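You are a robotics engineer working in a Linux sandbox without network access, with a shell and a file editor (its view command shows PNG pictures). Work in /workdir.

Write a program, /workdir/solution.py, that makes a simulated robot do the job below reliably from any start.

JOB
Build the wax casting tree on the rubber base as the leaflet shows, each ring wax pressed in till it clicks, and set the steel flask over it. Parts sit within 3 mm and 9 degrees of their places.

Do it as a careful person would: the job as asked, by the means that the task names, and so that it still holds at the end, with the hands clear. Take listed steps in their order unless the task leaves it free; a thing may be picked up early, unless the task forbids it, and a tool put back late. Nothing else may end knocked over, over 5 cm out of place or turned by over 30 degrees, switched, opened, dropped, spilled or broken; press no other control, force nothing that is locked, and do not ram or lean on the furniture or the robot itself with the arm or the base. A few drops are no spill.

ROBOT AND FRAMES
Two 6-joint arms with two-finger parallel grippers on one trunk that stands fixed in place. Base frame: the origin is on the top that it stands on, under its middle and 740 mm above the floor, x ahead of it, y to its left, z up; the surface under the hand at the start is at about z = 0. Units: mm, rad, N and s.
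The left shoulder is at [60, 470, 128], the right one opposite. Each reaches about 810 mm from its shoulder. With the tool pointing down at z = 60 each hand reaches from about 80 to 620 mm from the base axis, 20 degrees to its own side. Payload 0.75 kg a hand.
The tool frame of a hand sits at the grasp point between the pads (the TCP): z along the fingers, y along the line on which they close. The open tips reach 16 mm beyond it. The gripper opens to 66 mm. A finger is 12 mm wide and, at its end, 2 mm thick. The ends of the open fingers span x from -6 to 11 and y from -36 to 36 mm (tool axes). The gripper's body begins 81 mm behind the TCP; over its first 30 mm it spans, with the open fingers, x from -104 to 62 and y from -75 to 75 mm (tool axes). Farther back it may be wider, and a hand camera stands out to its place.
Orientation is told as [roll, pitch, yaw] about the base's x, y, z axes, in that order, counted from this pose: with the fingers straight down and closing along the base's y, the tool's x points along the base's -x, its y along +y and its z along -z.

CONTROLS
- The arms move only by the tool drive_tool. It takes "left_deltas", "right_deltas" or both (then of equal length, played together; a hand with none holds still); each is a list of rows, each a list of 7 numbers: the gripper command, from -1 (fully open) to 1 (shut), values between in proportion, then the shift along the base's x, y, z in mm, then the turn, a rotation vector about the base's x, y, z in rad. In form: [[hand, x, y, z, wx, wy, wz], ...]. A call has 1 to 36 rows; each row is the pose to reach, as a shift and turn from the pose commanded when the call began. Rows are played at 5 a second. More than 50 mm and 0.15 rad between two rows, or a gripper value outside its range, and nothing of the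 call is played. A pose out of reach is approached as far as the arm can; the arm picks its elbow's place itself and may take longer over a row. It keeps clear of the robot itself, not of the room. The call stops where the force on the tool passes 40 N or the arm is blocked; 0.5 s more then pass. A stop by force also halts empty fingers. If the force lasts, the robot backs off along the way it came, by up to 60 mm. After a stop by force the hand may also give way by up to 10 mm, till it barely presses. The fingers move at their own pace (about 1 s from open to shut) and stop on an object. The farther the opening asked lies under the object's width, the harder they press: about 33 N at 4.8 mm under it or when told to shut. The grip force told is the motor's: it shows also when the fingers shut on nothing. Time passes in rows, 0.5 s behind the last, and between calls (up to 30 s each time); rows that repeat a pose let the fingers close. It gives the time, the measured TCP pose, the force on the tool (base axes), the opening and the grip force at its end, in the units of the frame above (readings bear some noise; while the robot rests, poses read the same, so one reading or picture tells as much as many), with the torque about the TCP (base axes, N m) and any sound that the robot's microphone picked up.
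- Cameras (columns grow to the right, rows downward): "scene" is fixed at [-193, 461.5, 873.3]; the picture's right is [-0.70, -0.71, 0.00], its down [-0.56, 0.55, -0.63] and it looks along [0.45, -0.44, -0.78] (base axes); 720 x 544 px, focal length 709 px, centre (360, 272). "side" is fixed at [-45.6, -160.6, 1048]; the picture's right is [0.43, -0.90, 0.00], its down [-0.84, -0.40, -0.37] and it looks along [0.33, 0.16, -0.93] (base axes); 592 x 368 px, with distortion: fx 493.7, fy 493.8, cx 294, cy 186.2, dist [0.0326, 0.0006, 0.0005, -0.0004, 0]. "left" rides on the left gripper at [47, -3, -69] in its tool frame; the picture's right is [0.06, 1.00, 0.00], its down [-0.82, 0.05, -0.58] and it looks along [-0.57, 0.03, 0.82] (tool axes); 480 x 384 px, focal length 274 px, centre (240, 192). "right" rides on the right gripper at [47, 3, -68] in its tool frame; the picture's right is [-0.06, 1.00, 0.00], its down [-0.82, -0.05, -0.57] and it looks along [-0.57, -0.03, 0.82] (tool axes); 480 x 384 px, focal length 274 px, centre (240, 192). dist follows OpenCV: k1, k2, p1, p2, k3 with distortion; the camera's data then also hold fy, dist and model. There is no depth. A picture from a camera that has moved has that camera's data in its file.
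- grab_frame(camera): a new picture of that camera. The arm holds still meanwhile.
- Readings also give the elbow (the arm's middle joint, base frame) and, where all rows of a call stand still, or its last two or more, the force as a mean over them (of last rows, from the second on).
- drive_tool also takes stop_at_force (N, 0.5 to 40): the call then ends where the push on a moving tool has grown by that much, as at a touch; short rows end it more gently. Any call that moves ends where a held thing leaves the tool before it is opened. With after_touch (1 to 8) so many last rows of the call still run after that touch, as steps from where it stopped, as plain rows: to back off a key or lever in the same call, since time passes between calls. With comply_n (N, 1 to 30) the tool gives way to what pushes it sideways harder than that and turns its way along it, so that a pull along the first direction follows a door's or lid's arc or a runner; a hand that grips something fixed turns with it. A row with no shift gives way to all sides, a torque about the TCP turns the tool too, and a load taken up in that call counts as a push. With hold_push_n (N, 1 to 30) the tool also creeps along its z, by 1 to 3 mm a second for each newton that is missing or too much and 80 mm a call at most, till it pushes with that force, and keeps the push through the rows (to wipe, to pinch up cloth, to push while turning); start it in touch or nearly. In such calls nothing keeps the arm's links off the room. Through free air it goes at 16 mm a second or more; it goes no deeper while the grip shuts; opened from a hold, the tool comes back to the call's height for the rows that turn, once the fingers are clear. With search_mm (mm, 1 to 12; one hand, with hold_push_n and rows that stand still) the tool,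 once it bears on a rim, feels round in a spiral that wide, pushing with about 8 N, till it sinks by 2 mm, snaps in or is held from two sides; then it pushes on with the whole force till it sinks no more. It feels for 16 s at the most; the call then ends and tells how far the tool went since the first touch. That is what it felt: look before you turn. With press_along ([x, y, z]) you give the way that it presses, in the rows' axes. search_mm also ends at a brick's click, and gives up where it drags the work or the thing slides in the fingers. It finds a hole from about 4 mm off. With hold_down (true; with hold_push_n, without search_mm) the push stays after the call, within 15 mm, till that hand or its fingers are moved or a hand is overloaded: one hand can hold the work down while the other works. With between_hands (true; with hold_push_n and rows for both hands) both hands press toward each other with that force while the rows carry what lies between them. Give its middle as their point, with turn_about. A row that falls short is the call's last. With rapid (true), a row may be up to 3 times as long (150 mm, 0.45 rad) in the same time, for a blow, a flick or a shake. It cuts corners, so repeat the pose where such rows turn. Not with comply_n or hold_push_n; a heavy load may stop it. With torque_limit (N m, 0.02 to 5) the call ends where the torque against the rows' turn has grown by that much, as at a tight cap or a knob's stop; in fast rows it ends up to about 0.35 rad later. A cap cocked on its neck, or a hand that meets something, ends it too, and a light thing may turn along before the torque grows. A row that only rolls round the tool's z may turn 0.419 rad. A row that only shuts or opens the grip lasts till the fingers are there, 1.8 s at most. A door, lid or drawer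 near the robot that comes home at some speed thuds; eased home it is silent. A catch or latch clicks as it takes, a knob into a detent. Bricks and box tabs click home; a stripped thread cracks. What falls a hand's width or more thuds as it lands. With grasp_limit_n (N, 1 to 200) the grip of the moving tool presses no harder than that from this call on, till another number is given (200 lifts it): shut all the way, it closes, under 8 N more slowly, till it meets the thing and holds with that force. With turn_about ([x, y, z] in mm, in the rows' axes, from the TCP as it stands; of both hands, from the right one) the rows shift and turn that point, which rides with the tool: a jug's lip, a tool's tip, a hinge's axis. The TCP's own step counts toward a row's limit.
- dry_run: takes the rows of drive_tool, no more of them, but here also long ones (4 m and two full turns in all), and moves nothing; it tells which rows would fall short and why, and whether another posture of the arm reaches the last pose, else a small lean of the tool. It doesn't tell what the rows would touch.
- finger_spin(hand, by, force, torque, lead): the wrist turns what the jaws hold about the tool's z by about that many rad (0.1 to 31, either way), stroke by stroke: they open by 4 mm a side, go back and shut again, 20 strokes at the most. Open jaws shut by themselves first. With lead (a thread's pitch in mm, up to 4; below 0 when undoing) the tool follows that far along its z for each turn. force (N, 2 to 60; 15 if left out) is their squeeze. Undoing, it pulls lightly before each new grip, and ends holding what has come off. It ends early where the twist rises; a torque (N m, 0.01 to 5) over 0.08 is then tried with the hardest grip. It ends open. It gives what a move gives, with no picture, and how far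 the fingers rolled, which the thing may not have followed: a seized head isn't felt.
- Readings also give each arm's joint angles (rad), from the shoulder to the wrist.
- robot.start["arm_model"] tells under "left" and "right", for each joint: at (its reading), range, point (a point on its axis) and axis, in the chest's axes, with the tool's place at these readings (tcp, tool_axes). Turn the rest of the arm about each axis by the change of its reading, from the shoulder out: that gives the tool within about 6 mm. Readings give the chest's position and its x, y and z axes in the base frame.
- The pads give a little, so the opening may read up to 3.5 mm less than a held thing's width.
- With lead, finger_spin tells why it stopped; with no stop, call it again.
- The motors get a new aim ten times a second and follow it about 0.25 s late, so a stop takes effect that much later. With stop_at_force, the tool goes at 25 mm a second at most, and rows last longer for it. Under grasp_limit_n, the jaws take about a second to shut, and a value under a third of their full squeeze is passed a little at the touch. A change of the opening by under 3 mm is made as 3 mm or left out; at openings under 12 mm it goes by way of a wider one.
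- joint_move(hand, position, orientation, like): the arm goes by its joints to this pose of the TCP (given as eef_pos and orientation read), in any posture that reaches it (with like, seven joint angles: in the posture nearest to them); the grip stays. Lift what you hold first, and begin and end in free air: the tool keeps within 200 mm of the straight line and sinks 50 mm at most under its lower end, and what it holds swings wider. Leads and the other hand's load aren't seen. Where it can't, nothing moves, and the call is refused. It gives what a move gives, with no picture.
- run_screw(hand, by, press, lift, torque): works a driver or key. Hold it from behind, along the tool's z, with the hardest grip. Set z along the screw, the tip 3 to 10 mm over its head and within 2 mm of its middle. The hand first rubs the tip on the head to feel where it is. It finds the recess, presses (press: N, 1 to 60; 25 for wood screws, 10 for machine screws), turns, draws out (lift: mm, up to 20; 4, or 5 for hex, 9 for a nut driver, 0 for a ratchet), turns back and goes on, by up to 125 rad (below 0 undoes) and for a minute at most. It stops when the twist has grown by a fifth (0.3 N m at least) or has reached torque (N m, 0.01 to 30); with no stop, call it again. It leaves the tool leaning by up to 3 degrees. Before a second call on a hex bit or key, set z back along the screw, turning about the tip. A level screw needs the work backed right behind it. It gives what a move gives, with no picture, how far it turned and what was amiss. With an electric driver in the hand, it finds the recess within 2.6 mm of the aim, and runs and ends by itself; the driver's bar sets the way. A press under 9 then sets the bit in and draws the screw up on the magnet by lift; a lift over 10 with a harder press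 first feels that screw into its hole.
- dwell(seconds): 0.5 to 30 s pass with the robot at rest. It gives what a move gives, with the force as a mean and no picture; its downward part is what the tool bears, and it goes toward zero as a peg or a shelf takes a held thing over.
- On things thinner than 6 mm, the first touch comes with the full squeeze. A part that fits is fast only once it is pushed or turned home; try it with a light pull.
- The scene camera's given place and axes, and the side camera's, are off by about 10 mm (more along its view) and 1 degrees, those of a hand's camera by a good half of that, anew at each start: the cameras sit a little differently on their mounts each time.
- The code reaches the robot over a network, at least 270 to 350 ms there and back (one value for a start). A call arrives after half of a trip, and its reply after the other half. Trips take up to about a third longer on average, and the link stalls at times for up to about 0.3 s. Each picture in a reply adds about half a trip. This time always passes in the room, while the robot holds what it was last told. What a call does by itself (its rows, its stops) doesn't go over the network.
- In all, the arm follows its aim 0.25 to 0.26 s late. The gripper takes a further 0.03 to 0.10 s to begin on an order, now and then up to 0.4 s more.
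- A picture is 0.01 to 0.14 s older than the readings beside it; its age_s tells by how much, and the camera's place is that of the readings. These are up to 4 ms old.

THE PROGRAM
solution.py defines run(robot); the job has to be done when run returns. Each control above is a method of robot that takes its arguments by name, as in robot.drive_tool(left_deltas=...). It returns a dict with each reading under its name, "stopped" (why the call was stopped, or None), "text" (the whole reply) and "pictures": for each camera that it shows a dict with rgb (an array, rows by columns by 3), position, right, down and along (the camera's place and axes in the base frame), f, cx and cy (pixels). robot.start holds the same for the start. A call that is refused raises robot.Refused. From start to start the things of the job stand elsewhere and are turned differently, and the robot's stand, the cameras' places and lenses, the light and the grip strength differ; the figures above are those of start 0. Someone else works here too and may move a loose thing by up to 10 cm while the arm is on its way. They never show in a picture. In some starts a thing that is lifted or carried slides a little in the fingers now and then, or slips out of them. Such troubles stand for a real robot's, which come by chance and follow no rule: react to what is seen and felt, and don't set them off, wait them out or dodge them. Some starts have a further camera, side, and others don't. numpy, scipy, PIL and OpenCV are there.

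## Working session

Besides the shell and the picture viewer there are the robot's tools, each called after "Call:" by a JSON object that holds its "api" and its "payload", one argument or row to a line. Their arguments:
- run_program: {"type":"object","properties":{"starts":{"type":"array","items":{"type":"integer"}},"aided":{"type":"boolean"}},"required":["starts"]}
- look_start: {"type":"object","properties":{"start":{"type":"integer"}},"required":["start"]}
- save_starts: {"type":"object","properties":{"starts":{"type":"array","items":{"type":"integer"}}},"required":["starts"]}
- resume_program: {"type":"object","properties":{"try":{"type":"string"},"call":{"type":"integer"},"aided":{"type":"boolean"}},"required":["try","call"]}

Start 0 reads:
time: 0.0
left_eef_pos: [347.0, 232.2, 239.7]
left_orientation: [0.007, 0.01, -0.003]
left_ft_force: [0.5, 0.0, 0.4]
left_torque: [-0.01, 0.03, -0.03]
left_opening: 65.9
left_finger_force: 0.1
left_joint angles: [0.691, 0.054, 0.0, 1.464, 0.002, 1.635, 0.686]
left_elbow: [118.2, 422.0, 424.0]
right_eef_pos: [347.3, -63.0, 209.9]
right_orientation: [-0.014, 0.01, 0.004]
right_ft_force: [0.1, -0.1, -1.0]
right_torque: [0.01, -0.02, -0.05]
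right_opening: 65.9
right_finger_force: 0.0
right_joint angles: [0.956, 0.548, 0.0, 0.833, 0.002, 1.778, 0.951]
right_elbow: [180.0, -301.0, 353.1]
chest position: [-0.0, 0.1, 128.0]
chest axes: [[1.0, 0.0, 0.0], [0.0, 1.0, 0.0], [0.0, 0.0, 1.0]]
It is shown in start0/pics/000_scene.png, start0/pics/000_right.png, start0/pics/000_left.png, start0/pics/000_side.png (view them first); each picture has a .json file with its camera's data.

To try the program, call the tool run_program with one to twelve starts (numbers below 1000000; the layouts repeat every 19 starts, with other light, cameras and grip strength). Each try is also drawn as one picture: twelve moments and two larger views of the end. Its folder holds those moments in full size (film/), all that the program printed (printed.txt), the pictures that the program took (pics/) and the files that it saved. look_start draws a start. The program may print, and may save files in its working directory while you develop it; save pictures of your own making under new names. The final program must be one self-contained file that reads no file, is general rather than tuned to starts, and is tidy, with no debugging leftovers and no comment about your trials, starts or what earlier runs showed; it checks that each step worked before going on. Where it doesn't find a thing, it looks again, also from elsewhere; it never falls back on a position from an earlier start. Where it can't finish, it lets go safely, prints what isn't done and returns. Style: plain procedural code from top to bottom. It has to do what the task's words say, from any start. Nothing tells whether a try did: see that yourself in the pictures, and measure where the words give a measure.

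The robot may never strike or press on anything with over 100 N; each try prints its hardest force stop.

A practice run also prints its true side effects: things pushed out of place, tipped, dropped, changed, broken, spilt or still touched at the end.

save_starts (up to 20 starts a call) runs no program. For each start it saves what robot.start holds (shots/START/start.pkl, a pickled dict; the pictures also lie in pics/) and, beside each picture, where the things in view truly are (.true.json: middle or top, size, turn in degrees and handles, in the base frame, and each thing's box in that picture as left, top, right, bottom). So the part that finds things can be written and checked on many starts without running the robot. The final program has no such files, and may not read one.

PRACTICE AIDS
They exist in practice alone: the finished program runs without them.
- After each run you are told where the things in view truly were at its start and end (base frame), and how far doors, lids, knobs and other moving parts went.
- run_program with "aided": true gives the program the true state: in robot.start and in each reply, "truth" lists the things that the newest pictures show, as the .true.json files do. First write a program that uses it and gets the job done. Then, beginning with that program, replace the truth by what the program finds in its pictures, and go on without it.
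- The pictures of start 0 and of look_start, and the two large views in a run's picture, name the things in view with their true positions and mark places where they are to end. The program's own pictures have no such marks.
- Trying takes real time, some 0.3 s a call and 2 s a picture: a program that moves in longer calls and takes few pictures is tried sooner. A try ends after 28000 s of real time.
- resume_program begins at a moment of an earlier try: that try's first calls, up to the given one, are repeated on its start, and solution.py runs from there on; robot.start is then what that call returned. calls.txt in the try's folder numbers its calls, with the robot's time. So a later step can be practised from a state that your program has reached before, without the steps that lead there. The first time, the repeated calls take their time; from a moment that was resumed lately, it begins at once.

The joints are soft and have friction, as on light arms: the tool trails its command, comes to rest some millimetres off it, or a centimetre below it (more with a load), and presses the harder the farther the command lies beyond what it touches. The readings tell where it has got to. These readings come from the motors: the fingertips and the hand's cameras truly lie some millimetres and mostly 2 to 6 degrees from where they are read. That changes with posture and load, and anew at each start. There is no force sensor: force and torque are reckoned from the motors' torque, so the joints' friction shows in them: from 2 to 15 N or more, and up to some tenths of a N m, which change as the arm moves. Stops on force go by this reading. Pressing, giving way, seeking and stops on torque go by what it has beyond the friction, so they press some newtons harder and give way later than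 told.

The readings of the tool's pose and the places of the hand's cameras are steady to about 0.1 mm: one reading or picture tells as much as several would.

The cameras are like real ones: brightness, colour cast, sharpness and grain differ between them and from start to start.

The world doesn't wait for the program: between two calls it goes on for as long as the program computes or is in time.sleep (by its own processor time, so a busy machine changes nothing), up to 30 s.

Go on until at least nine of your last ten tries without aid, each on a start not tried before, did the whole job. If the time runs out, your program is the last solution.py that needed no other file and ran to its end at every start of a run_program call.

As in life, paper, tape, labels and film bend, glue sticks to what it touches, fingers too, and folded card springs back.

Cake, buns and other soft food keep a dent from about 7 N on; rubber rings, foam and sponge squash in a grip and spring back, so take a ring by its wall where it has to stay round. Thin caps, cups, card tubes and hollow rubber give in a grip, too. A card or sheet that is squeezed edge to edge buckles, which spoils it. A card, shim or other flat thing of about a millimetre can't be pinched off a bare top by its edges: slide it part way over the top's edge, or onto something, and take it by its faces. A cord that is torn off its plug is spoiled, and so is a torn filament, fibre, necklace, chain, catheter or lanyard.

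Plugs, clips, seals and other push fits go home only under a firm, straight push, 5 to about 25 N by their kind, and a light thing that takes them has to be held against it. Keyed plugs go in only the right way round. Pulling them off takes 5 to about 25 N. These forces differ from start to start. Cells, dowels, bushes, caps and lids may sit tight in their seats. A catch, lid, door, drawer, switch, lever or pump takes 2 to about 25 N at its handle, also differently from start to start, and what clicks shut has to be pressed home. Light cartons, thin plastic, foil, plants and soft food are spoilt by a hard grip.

```bash
cd /workdir && ls -laR . | head -50 && cat start0/pics/*.json; nproc; free -g; python3 -c "import cv2, numpy, scipy; print(cv2.__version__, numpy.__version__, scipy.__version__)"; pip list 2>/dev/null
```

```text
.:
total 16
drwxr-xr-x  4 agent agent 4096 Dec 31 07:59 .
drwxr-xr-x 22 root  root  4096 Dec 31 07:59 ..
drwxr-xr-x  2 agent agent 4096 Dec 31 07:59 pics
drwxr-xr-x  3 agent agent 4096 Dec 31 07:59 start0

./pics:
total 8
drwxr-xr-x 2 agent agent 4096 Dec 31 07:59 .
drwxr-xr-x 4 agent agent 4096 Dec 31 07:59 ..

./start0:
total 12
drwxr-xr-x 3 agent agent 4096 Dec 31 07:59 .
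drwxr-xr-x 4 agent agent 4096 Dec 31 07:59 ..
drwxr-xr-x 2 agent agent 4096 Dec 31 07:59 pics

./start0/pics:
total 1392
drwxr-xr-x 2 agent agent   4096 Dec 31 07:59 .
drwxr-xr-x 3 agent agent   4096 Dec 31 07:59 ..
-rw-r--r-- 1 agent agent    191 Jan  1  1970 000_left.json
-rw-r--r-- 1 agent agent 204524 Jan  1  1970 000_left.png
-rw-r--r-- 1 agent agent    196 Jan  1  1970 000_right.json
-rw-r--r-- 1 agent agent 222487 Jan  1  1970 000_right.png
-rw-r--r-- 1 agent agent    194 Jan  1  1970 000_scene.json
-rw-r--r-- 1 agent agent 629925 Jan  1  1970 000_scene.png
-rw-r--r-- 1 agent agent    273 Jan  1  1970 000_side.json
-rw-r--r-- 1 agent agent 337428 Jan  1  1970 000_side.png
{"position": [300.2, 228.6, 309.0], "right": [-0.056, 0.9984, 0.0076], "down": [0.823, 0.0418, 0.5665], "along": [0.5652, 0.038, -0.824], "f": 274.2, "cx": 240.0, "cy": 192.0, "age_s": 0.032}{"position": [301.1, -59.9, 278.7], "right": [0.0556, 0.9983, -0.0153], "down": [0.8231, -0.0371, 0.5666], "along": [0.565, -0.0441, -0.8239], "f": 274.2, "cx": 240.0, "cy": 192.0, "age_s": 0.024}{"position": [-193.0, 461.5, 873.3], "right": [-0.6994, -0.7147, 0.0], "down": [-0.5575, 0.5455, -0.6258], "along": [0.4473, -0.4377, -0.78], "f": 708.8, "cx": 360.0, "cy": 272.0, "age_s": 0.03}{"position": [-45.6, -160.6, 1048.0], "right": [0.4298, -0.9029, 0.0], "down": [-0.8388, -0.3993, -0.3701], "along": [0.3342, 0.1591, -0.929], "f": 493.7, "cx": 294.0, "cy": 186.2, "fy": 493.8, "dist": [0.0326, 0.0006, 0.0005, -0.0004, 0], "model": "radial", "age_s": 0.04}2
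               total        used        free      shared  buff/cache   available
Mem:               3           0           3           0           0           3
Swap:              0           0           0
4.12.0 2.3.5 1.16.1
```

View /workdir/start0/pics/000_scene.png

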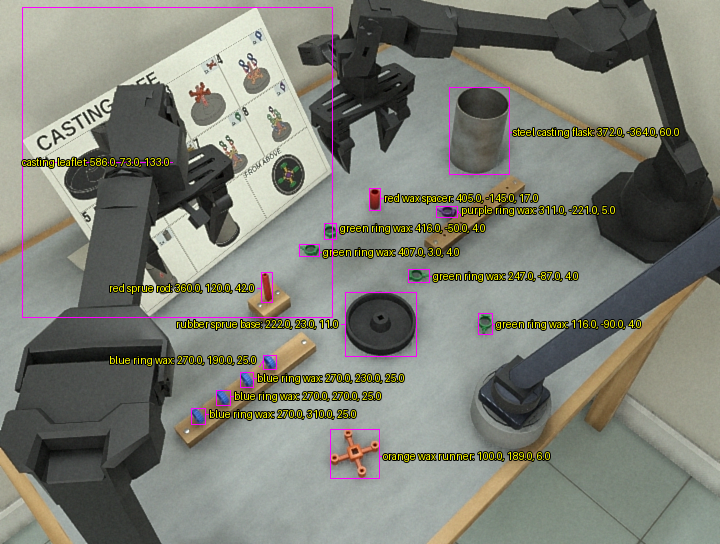

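View /workdir/start0/pics/000_right.png

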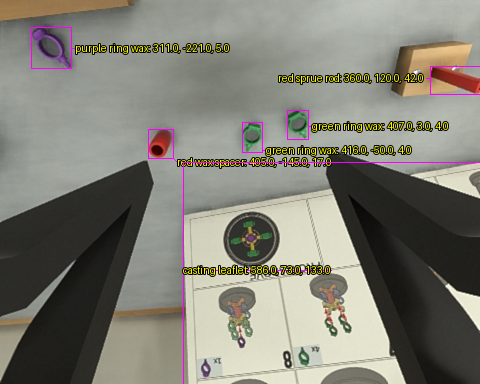

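View /workdir/start0/pics/000_left.png

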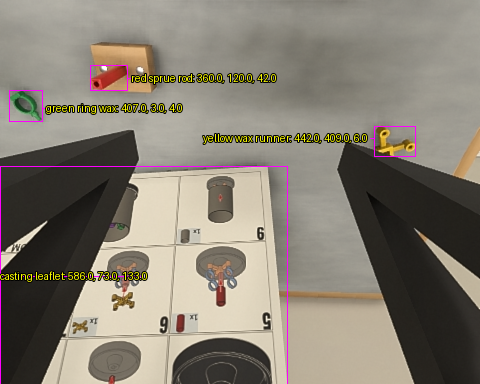

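View /workdir/start0/pics/000_side.png

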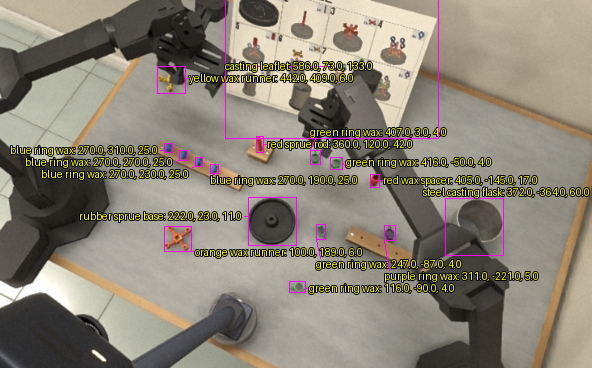

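Call:
{"api": "save_starts", "payload": {
  "starts": [0,1,2,3,4,5,6,7,8,9,10,11,12,13,14,15,16,17,18,19]
}}

```text
shots/0: start.pkl, pics/000_scene.true.json, pics/000_right.true.json, pics/000_left.true.json, pics/000_side.true.json
shots/1: start.pkl, pics/000_scene.true.json, pics/000_right.true.json, pics/000_left.true.json, pics/000_side.true.json
shots/2: start.pkl, pics/000_scene.true.json, pics/000_right.true.json, pics/000_left.true.json, pics/000_side.true.json
shots/3: start.pkl, pics/000_scene.true.json, pics/000_right.true.json, pics/000_left.true.json, pics/000_side.true.json
shots/4: start.pkl, pics/000_scene.true.json, pics/000_right.true.json, pics/000_left.true.json, pics/000_side.true.json
shots/5: start.pkl, pics/000_scene.true.json, pics/000_right.true.json, pics/000_left.true.json, pics/000_side.true.json
shots/6: start.pkl, pics/000_scene.true.json, pics/000_right.true.json, pics/000_left.true.json, pics/000_side.true.json
shots/7: start.pkl, pics/000_scene.true.json, pics/000_right.true.json, pics/000_left.true.json, pics/000_side.true.json
shots/8: start.pkl, pics/000_scene.true.json, pics/000_right.true.json, pics/000_left.true.json, pics/000_side.true.json
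shots/9: start.pkl, pics/000_scene.true.json, pics/000_right.true.json, pics/000_left.true.json, pics/000_side.true.json
shots/10: start.pkl, pics/000_scene.true.json, pics/000_right.true.json, pics/000_left.true.json, pics/000_side.true.json
shots/11: start.pkl, pics/000_scene.true.json, pics/000_right.true.json, pics/000_left.true.json, pics/000_side.true.json
shots/12: start.pkl, pics/000_scene.true.json, pics/000_right.true.json, pics/000_left.true.json, pics/000_side.true.json
shots/13: start.pkl, pics/000_scene.true.json, pics/000_right.true.json, pics/000_left.true.json, pics/000_side.true.json
shots/14: start.pkl, pics/000_scene.true.json, pics/000_right.true.json, pics/000_left.true.json, pics/000_side.true.json
shots/15: start.pkl, pics/000_scene.true.json, pics/000_right.true.json, pics/000_left.true.json, pics/000_side.true.json
shots/16: start.pkl, pics/000_scene.true.json, pics/000_right.true.json, pics/000_left.true.json, pics/000_side.true.json
shots/17: start.pkl, pics/000_scene.true.json, pics/000_right.true.json, pics/000_left.true.json, pics/000_side.true.json
shots/18: start.pkl, pics/000_scene.true.json, pics/000_right.true.json, pics/000_left.true.json, pics/000_side.true.json
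shots/19: start.pkl, pics/000_scene.true.json, pics/000_right.true.json, pics/000_left.true.json, pics/000_side.true.json
```

```bash
cd /workdir && cat > ls_truth.py <<'E'
import json,pickle
for s in range(20):
    t=json.load(open(f'shots/{s}/pics/000_scene.true.json'))['things']
    d=pickle.load(open(f'shots/{s}/start.pkl','rb'))
    print('---',s, d['left_eef_pos'], d['right_eef_pos'], d['chest position'], d['arm_model']['left']['point'][0], d['arm_model']['right']['point'][0], {c:(p['position'].tolist(),p['f'],p['rgb'].shape) for c,p in d['pictures'].items() if c in('scene','side')})
    print('; '.join(f"{' '.join(o['name'].split()[::2] if 'ring' not in o['name'] else o['name'].split()[:1])} {[int(v) for v in o['centre']]} y{o['yaw']:.0f} t{o['tilt']}" for o in t))
E
python3 ls_truth.py
python3 -c "
from PIL import Image
for k in range(0,20,4):
    im=Image.new('RGB',(1440,1088))
    for i in range(4):
        im.paste(Image.open(f'shots/{k+i}/pics/000_scene.png'),((i%2)*720,(i//2)*544))
    im.save(f'/tmp/m{k}.png')
"
```

```text
--- 0 [347.0, 232.2, 239.7] [347.3, -63.0, 209.9] [-0.0, 0.1, 128.0] [60.0, 470.0, -48.0] [60.0, -470.0, -48.0] {'scene': ([-193.0, 461.5, 873.3], 708.8, (544, 720, 3)), 'side': ([-45.6, -160.6, 1048.0], 493.7, (368, 592, 3))}
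rubber base [222, 23, 11] y-16 t0; red rod [360, 120, 42] y-90 t0; orange runner [100, 189, 6] y65 t0; red spacer [405, -145, 17] y177 t0; yellow runner [442, 409, 6] y-158 t0; steel flask [372, -364, 60] y-162 t0; blue [270, 310, 25] y0 t0; blue [270, 270, 25] y0 t0; blue [270, 230, 25] y0 t0; blue [270, 190, 25] y0 t0; green [247, -87, 4] y140 t87; green [416, -50, 4] y-109 t87; green [116, -90, 4] y36 t87; green [407, 3, 4] y-64 t87; purple [311, -221, 5] y-68 t82; casting [586, 73, 133] y-84 t0
--- 1 [337.0, 295.8, 295.5] [288.2, -18.3, 209.5] [0.1, 0.0, 128.0] [60.0, 470.0, -48.0] [60.0, -470.0, -48.0] {'scene': ([-362.7, 695.0, 1009.2], 747.3, (544, 720, 3)), 'side': ([126.6, -54.4, 1421.2], 493.7, (368, 592, 3))}
rubber base [285, 15, 11] y-95 t0; red rod [360, 120, 42] y-90 t0; orange runner [260, 408, 6] y14 t0; red spacer [183, 42, 17] y-92 t0; yellow runner [598, 228, 6] y128 t0; steel flask [117, -216, 60] y131 t0; blue [270, 310, 25] y0 t0; blue [270, 270, 25] y0 t0; blue [270, 230, 25] y0 t0; blue [270, 190, 25] y0 t0; green [406, 12, 4] y106 t87; green [230, -401, 4] y-96 t87; green [408, -117, 4] y166 t87; green [365, -229, 4] y179 t87; purple [255, 106, 5] y88 t82; casting [564, -54, 133] y-86 t0
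--- 2 [337.0, 469.3, 262.3] [395.6, -468.9, 203.3] [0.3, 0.2, 128.0] [60.0, 470.0, -48.0] [60.0, -470.0, -48.0] {'scene': ([121.4, 1005.5, 989.5], 747.3, (544, 720, 3)), 'side': ([23.7, -89.7, 1102.0], 464.5, (368, 592, 3))}
rubber base [139, 230, 11] y-101 t0; red rod [360, 120, 42] y-90 t0; orange runner [340, 267, 6] y170 t0; red spacer [250, -32, 17] y50 t0; yellow runner [206, 422, 6] y-91 t0; steel flask [336, -221, 60] y132 t0; blue [270, 310, 25] y0 t0; blue [270, 270, 25] y0 t0; blue [270, 230, 25] y0 t0; blue [270, 190, 25] y0 t0; green [387, -6, 4] y82 t87; green [97, -303, 4] y-49 t87; green [471, -28, 4] y-91 t87; green [310, -57, 4] y121 t87; purple [426, -95, 5] y55 t82
--- 3 [334.9, 109.0, 258.2] [327.2, -132.3, 257.4] [-0.1, 0.1, 127.8] [60.0, 470.0, -48.0] [60.0, -470.0, -48.0] {'scene': ([-90.3, -0.5, 634.5], 281.7, (544, 720, 3)), 'side': ([-244.0, -105.3, 1338.8], 493.7, (368, 592, 3))}
rubber base [146, -80, 11] y-63 t0; red rod [260, 120, 42] y-90 t0; orange runner [342, 50, 6] y-161 t0; red spacer [323, -212, 17] y-67 t0; yellow runner [422, 361, 6] y-139 t0; steel flask [300, -59, 60] y-95 t0; blue [170, 310, 25] y0 t0; blue [170, 270, 25] y0 t0; blue [170, 230, 25] y0 t0; blue [170, 190, 25] y0 t0; green [241, -253, 4] y-43 t87; green [-16, -95, 4] y-108 t87; green [279, -200, 4] y-153 t87; green [-38, -303, 4] y38 t87; purple [141, 62, 5] y35 t82; casting [507, -49, 133] y-93 t0
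--- 4 [372.2, 188.0, 211.3] [282.0, -61.3, 269.6] [-0.1, -0.1, 127.9] [60.0, 470.0, -48.0] [60.0, -470.0, -48.0] {'scene': ([-309.5, 1001.2, 1260.3], 747.3, (544, 720, 3)), 'side': ([45.5, -169.7, 996.1], 421.2, (368, 592, 3))}
rubber base [305, 3, 11] y104 t0; red rod [360, 120, 42] y-90 t0; orange runner [360, 272, 6] y-79 t0; red spacer [230, -137, 17] y-157 t0; yellow runner [196, 182, 6] y-18 t0; steel flask [337, -243, 60] y-87 t0; blue [270, 310, 25] y0 t0; blue [270, 270, 25] y0 t0; blue [270, 230, 25] y0 t0; blue [270, 190, 25] y0 t0; green [414, -19, 4] y144 t87; green [136, 22, 4] y150 t87; green [161, -168, 4] y-169 t87; green [341, -378, 4] y-9 t87; purple [422, -185, 5] y5 t82; casting [584, 66, 133] y-88 t0
--- 5 [309.8, 170.0, 243.2] [278.6, -76.3, 271.7] [-0.2, -0.1, 127.9] [60.0, 470.0, -48.0] [60.0, -470.0, -48.0] {'scene': ([509.7, 1203.8, 1364.8], 747.3, (544, 720, 3)), 'side': ([-150.9, -104.0, 1423.2], 493.7, (368, 592, 3))}
rubber base [332, 8, 11] y-40 t0; red rod [360, 120, 42] y-90 t0; orange runner [386, 211, 6] y-75 t0; red spacer [148, 9, 17] y3 t0; yellow runner [430, 431, 6] y-60 t0; steel flask [341, -218, 60] y92 t0; blue [270, 310, 25] y0 t0; blue [270, 270, 25] y0 t0; blue [270, 230, 25] y0 t0; blue [270, 190, 25] y0 t0; green [350, -387, 4] y22 t87; green [458, -106, 4] y68 t87; green [467, -221, 4] y59 t87; green [527, -267, 4] y118 t87; purple [301, -428, 5] y177 t82; casting [604, 32, 133] y-92 t0
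--- 6 [322.9, 141.7, 241.0] [375.2, -181.3, 211.7] [0.1, 0.1, 128.0] [60.0, 470.0, -48.0] [60.0, -470.0, -48.0] {'scene': ([298.5, 1090.6, 1402.2], 747.3, (544, 720, 3)), 'side': ([3.3, 17.5, 1033.9], 478.1, (368, 592, 3))}
rubber base [291, -3, 11] y3 t0; red rod [360, 120, 42] y-90 t0; orange runner [440, 200, 6] y83 t0; red spacer [484, 13, 17] y120 t0; yellow runner [361, 377, 6] y97 t0; steel flask [382, -181, 60] y16 t0; blue [270, 310, 25] y0 t0; blue [270, 270, 25] y0 t0; blue [270, 230, 25] y0 t0; blue [270, 190, 25] y0 t0; green [344, -297, 4] y-146 t87; green [134, -140, 4] y101 t87; green [239, -418, 4] y-171 t87; green [466, -250, 4] y11 t87; purple [173, -282, 5] y33 t82; casting [623, 72, 133] y-89 t0
--- 7 [373.8, 184.0, 211.2] [273.0, -93.0, 211.2] [0.0, -0.1, 128.0] [60.0, 470.0, -48.0] [60.0, -470.0, -48.0] {'scene': ([-276.7, 527.2, 627.9], 747.3, (544, 720, 3)), 'side': ([44.2, -160.7, 1030.6], 475.6, (368, 592, 3))}
rubber base [288, 36, 11] y93 t0; red rod [360, 120, 42] y-90 t0; orange runner [346, 263, 6] y-83 t0; red spacer [364, -229, 17] y88 t0; yellow runner [344, 358, 6] y106 t0; steel flask [417, -138, 60] y-56 t0; blue [270, 310, 25] y0 t0; blue [270, 270, 25] y0 t0; blue [270, 230, 25] y0 t0; blue [270, 190, 25] y0 t0; green [411, -358, 4] y-42 t87; green [188, -21, 4] y-5 t87; green [437, -290, 4] y-4 t87; green [243, -420, 4] y19 t87; purple [309, -141, 5] y-160 t82; casting [601, -12, 133] y-89 t0
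--- 8 [288.2, 204.8, 303.9] [287.0, -28.3, 210.4] [0.2, -0.0, 127.8] [60.0, 470.0, -48.0] [60.0, -470.0, -48.0] {'scene': ([-148.6, 60.7, 1001.4], 747.3, (544, 720, 3)), 'side': ([414.0, -124.8, 1397.3], 493.7, (368, 592, 3))}
rubber base [144, -42, 11] y70 t0; red rod [260, 120, 42] y-90 t0; orange runner [118, 102, 6] y103 t0; red spacer [237, -233, 17] y73 t0; yellow runner [458, 329, 6] y65 t0; steel flask [284, -135, 60] y-71 t0; blue [170, 310, 25] y0 t0; blue [170, 270, 25] y0 t0; blue [170, 230, 25] y0 t0; blue [170, 190, 25] y0 t0; green [43, -216, 4] y-161 t87; green [264, -6, 4] y29 t87; green [228, 73, 4] y108 t87; green [244, -341, 4] y14 t87; purple [278, 160, 5] y102 t82; casting [481, -91, 133] y-90 t0
--- 9 [381.2, 169.1, 211.1] [331.8, -120.4, 255.7] [0.1, -0.0, 128.0] [60.0, 470.0, -48.0] [60.0, -470.0, -48.0] {'scene': ([77.3, 1073.5, 1410.5], 747.3, (544, 720, 3)), 'side': ([73.3, -252.7, 1028.2], 373.0, (368, 592, 3))}
rubber base [213, 15, 11] y-101 t0; red rod [360, 120, 42] y-90 t0; orange runner [429, 319, 6] y-30 t0; red spacer [371, -35, 17] y88 t0; yellow runner [173, 368, 6] y-79 t0; steel flask [331, -206, 60] y-77 t0; blue [270, 310, 25] y0 t0; blue [270, 270, 25] y0 t0; blue [270, 230, 25] y0 t0; blue [270, 190, 25] y0 t0; green [265, -83, 4] y-62 t87; green [207, -271, 4] y158 t87; green [311, -410, 4] y-66 t87; green [102, -323, 4] y106 t87; purple [402, -309, 5] y169 t82; casting [608, -51, 133] y-95 t0
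--- 10 [323.7, 138.4, 210.5] [323.9, -138.5, 210.9] [-0.0, -0.1, 127.9] [60.0, 470.0, -48.0] [60.0, -470.0, -48.0] {'scene': ([-169.0, -453.7, 878.4], 552.3, (544, 720, 3)), 'side': ([168.7, -365.6, 1388.5], 444.0, (368, 592, 3))}
rubber base [260, 67, 11] y78 t0; red rod [360, 120, 42] y-90 t0; orange runner [392, 13, 6] y100 t0; red spacer [271, -460, 17] y-15 t0; yellow runner [405, 218, 6] y20 t0; steel flask [377, -188, 60] y-143 t0; blue [270, 310, 25] y0 t0; blue [270, 270, 25] y0 t0; blue [270, 230, 25] y0 t0; blue [270, 190, 25] y0 t0; green [232, -75, 4] y132 t87; green [161, -271, 4] y-105 t87; green [442, -313, 4] y132 t87; green [171, -132, 4] y123 t87; purple [393, -79, 5] y127 t82; casting [576, 82, 133] y-91 t0
--- 11 [424.4, 367.9, 241.7] [345.6, -70.5, 209.7] [0.0, 0.0, 127.9] [60.0, 470.0, -48.0] [60.0, -470.0, -48.0] {'scene': ([-326.3, 593.7, 615.5], 747.3, (544, 720, 3)), 'side': ([-162.5, -109.9, 1014.1], 422.0, (368, 592, 3))}
rubber base [307, 3, 11] y-108 t0; red rod [260, 120, 42] y-90 t0; orange runner [350, 119, 6] y89 t0; red spacer [314, -196, 17] y164 t0; yellow runner [240, 248, 6] y-25 t0; steel flask [73, -257, 60] y34 t0; blue [170, 310, 25] y0 t0; blue [170, 270, 25] y0 t0; blue [170, 230, 25] y0 t0; blue [170, 190, 25] y0 t0; green [260, -269, 4] y-165 t87; green [209, -261, 4] y151 t87; green [122, 27, 4] y128 t87; green [204, 7, 4] y64 t87; purple [187, -391, 5] y-63 t82; casting [511, -56, 133] y-87 t0
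--- 12 [325.9, 135.1, 259.0] [300.2, -185.8, 292.1] [0.1, 0.3, 128.1] [60.0, 470.0, -48.0] [60.0, -470.0, -48.0] {'scene': ([-217.1, 558.2, 753.6], 747.3, (544, 720, 3)), 'side': ([-350.3, 1449.9, 743.2], 493.7, (368, 592, 3))}
rubber base [316, -34, 11] y159 t0; red rod [360, 120, 42] y-90 t0; orange runner [202, 185, 6] y-84 t0; red spacer [209, -114, 17] y-157 t0; yellow runner [444, 362, 6] y11 t0; steel flask [382, -316, 60] y-3 t0; blue [270, 310, 25] y0 t0; blue [270, 270, 25] y0 t0; blue [270, 230, 25] y0 t0; blue [270, 190, 25] y0 t0; green [373, -140, 4] y-7 t87; green [325, 70, 4] y57 t87; green [309, -412, 4] y-65 t87; green [165, -238, 4] y99 t87; purple [237, -419, 5] y-44 t82; casting [537, 38, 133] y-89 t0
--- 13 [379.3, 172.8, 210.9] [332.0, -117.7, 256.1] [0.2, -0.2, 128.1] [60.0, 470.0, -48.0] [60.0, -470.0, -48.0] {'scene': ([211.7, 740.6, 1226.2], 723.9, (544, 720, 3)), 'side': ([12.9, -138.2, 1086.2], 493.7, (368, 592, 3))}
rubber base [242, 31, 11] y-56 t0; red rod [360, 120, 42] y-90 t0; orange runner [384, -35, 6] y-78 t0; red spacer [300, -204, 17] y-32 t0; yellow runner [308, 419, 6] y75 t0; steel flask [223, -437, 60] y34 t0; blue [270, 310, 25] y0 t0; blue [270, 270, 25] y0 t0; blue [270, 230, 25] y0 t0; blue [270, 190, 25] y0 t0; green [354, -223, 4] y-59 t87; green [133, -82, 4] y-122 t87; green [460, -226, 4] y109 t87; green [441, -141, 4] y-21 t87; purple [217, -228, 5] y-28 t82; casting [605, -30, 133] y-89 t0
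--- 14 [325.8, 135.2, 248.6] [338.5, -101.2, 248.1] [-0.1, 0.1, 128.1] [60.0, 470.0, -48.0] [60.0, -470.0, -48.0] {'scene': ([-356.5, -456.5, 1247.4], 747.3, (544, 720, 3)), 'side': ([69.0, 129.0, 1122.7], 410.9, (368, 592, 3))}
rubber base [339, -172, 11] y-32 t0; red rod [360, 120, 42] y-90 t0; orange runner [416, 253, 6] y62 t0; red spacer [199, -89, 17] y-25 t0; yellow runner [305, 451, 6] y140 t0; steel flask [408, -383, 60] y-165 t0; blue [270, 310, 25] y0 t0; blue [270, 270, 25] y0 t0; blue [270, 230, 25] y0 t0; blue [270, 190, 25] y0 t0; green [183, -367, 4] y-101 t87; green [91, -21, 4] y-172 t87; green [274, -27, 4] y114 t87; green [168, -261, 4] y111 t87; purple [438, 70, 5] y133 t82; casting [601, 22, 133] y-94 t0
--- 15 [346.2, 63.4, 209.9] [341.1, -240.3, 260.2] [-0.0, -0.2, 128.0] [60.0, 470.0, -48.0] [60.0, -470.0, -48.0] {'scene': ([547.0, 938.3, 859.6], 747.3, (544, 720, 3)), 'side': ([17.1, -16.7, 1038.5], 434.0, (368, 592, 3))}
rubber base [322, -74, 11] y94 t0; red rod [360, 120, 42] y-90 t0; orange runner [113, 195, 6] y62 t0; red spacer [221, -425, 17] y-93 t0; yellow runner [177, -13, 6] y32 t0; steel flask [185, -309, 60] y106 t0; blue [270, 310, 25] y0 t0; blue [270, 270, 25] y0 t0; blue [270, 230, 25] y0 t0; blue [270, 190, 25] y0 t0; green [327, -293, 4] y28 t87; green [330, -191, 4] y120 t87; green [135, -127, 4] y-63 t87; green [454, -274, 4] y129 t87; purple [449, -21, 5] y123 t82; casting [612, -2, 133] y-94 t0
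--- 16 [328.0, 128.5, 210.9] [320.9, -147.0, 211.3] [-0.1, -0.0, 128.1] [60.0, 470.0, -48.0] [60.0, -470.0, -48.0] {'scene': ([601.3, 691.4, 1107.6], 747.3, (544, 720, 3)), 'side': ([-264.4, -217.5, 1338.7], 493.7, (368, 592, 3))}
rubber base [385, -159, 11] y-10 t0; red rod [360, 120, 42] y-90 t0; orange runner [104, 284, 6] y112 t0; red spacer [152, 0, 17] y-1 t0; yellow runner [420, 301, 6] y-158 t0; steel flask [387, -401, 60] y-75 t0; blue [270, 310, 25] y0 t0; blue [270, 270, 25] y0 t0; blue [270, 230, 25] y0 t0; blue [270, 190, 25] y0 t0; green [416, 50, 4] y-59 t87; green [295, -59, 4] y45 t87; green [182, -359, 4] y-126 t87; green [363, -301, 4] y111 t87; purple [236, 107, 5] y130 t82; casting [590, -50, 133] y-89 t0
--- 17 [321.3, 146.7, 268.9] [329.3, -127.0, 262.8] [-0.1, -0.1, 128.0] [60.0, 470.0, -48.0] [60.0, -470.0, -48.0] {'scene': ([85.2, 1031.1, 991.5], 747.3, (544, 720, 3)), 'side': ([-29.7, -10.5, 1083.6], 342.7, (368, 592, 3))}
rubber base [66, -143, 11] y-153 t0; red rod [360, 120, 42] y-90 t0; orange runner [156, 329, 6] y-10 t0; red spacer [363, 19, 17] y176 t0; yellow runner [300, 426, 6] y112 t0; steel flask [389, -256, 60] y39 t0; blue [270, 310, 25] y0 t0; blue [270, 270, 25] y0 t0; blue [270, 230, 25] y0 t0; blue [270, 190, 25] y0 t0; green [300, 7, 4] y155 t87; green [300, 91, 4] y134 t87; green [208, -242, 4] y-90 t87; green [431, -104, 4] y148 t87; purple [341, -358, 5] y-89 t82; casting [614, -46, 133] y-90 t0
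--- 18 [334.4, 112.8, 236.0] [328.3, -130.4, 246.4] [-0.0, 0.1, 127.8] [60.0, 470.0, -48.0] [60.0, -470.0, -48.0] {'scene': ([-707.0, 800.8, 1320.8], 747.3, (544, 720, 3)), 'side': ([-381.1, 625.0, 497.5], 493.7, (368, 592, 3))}
rubber base [21, -134, 11] y-29 t0; red rod [310, 120, 42] y-90 t0; orange runner [160, -54, 6] y166 t0; red spacer [382, 15, 17] y-76 t0; yellow runner [136, 149, 6] y-147 t0; steel flask [349, -103, 60] y-60 t0; blue [220, 310, 25] y0 t0; blue [220, 270, 25] y0 t0; blue [220, 230, 25] y0 t0; blue [220, 190, 25] y0 t0; green [313, 28, 4] y56 t87; green [129, -201, 4] y-21 t87; green [339, -280, 4] y157 t87; green [301, -378, 4] y-123 t87; casting [536, 1, 133] y-89 t0
--- 19 [424.1, 284.5, 211.5] [339.4, -96.5, 210.2] [0.1, 0.1, 128.0] [60.0, 470.0, -48.0] [60.0, -470.0, -48.0] {'scene': ([-458.5, 603.7, 363.2], 747.3, (544, 720, 3)), 'side': ([282.6, -99.7, 1101.9], 330.5, (368, 592, 3))}
rubber base [222, 23, 11] y-16 t0; red rod [360, 120, 42] y-90 t0; orange runner [99, 190, 6] y65 t0; red spacer [406, -145, 17] y177 t0; yellow runner [442, 409, 6] y-158 t0; steel flask [372, -364, 60] y-162 t0; blue [270, 310, 25] y0 t0; blue [270, 270, 25] y0 t0; blue [270, 230, 25] y0 t0; blue [270, 190, 25] y0 t0; green [247, -87, 4] y140 t87; green [416, -50, 4] y-109 t87; green [116, -90, 4] y36 t87; green [407, 3, 4] y-64 t87; purple [311, -220, 5] y-68 t82; casting [586, 73, 133] y-84 t0
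```

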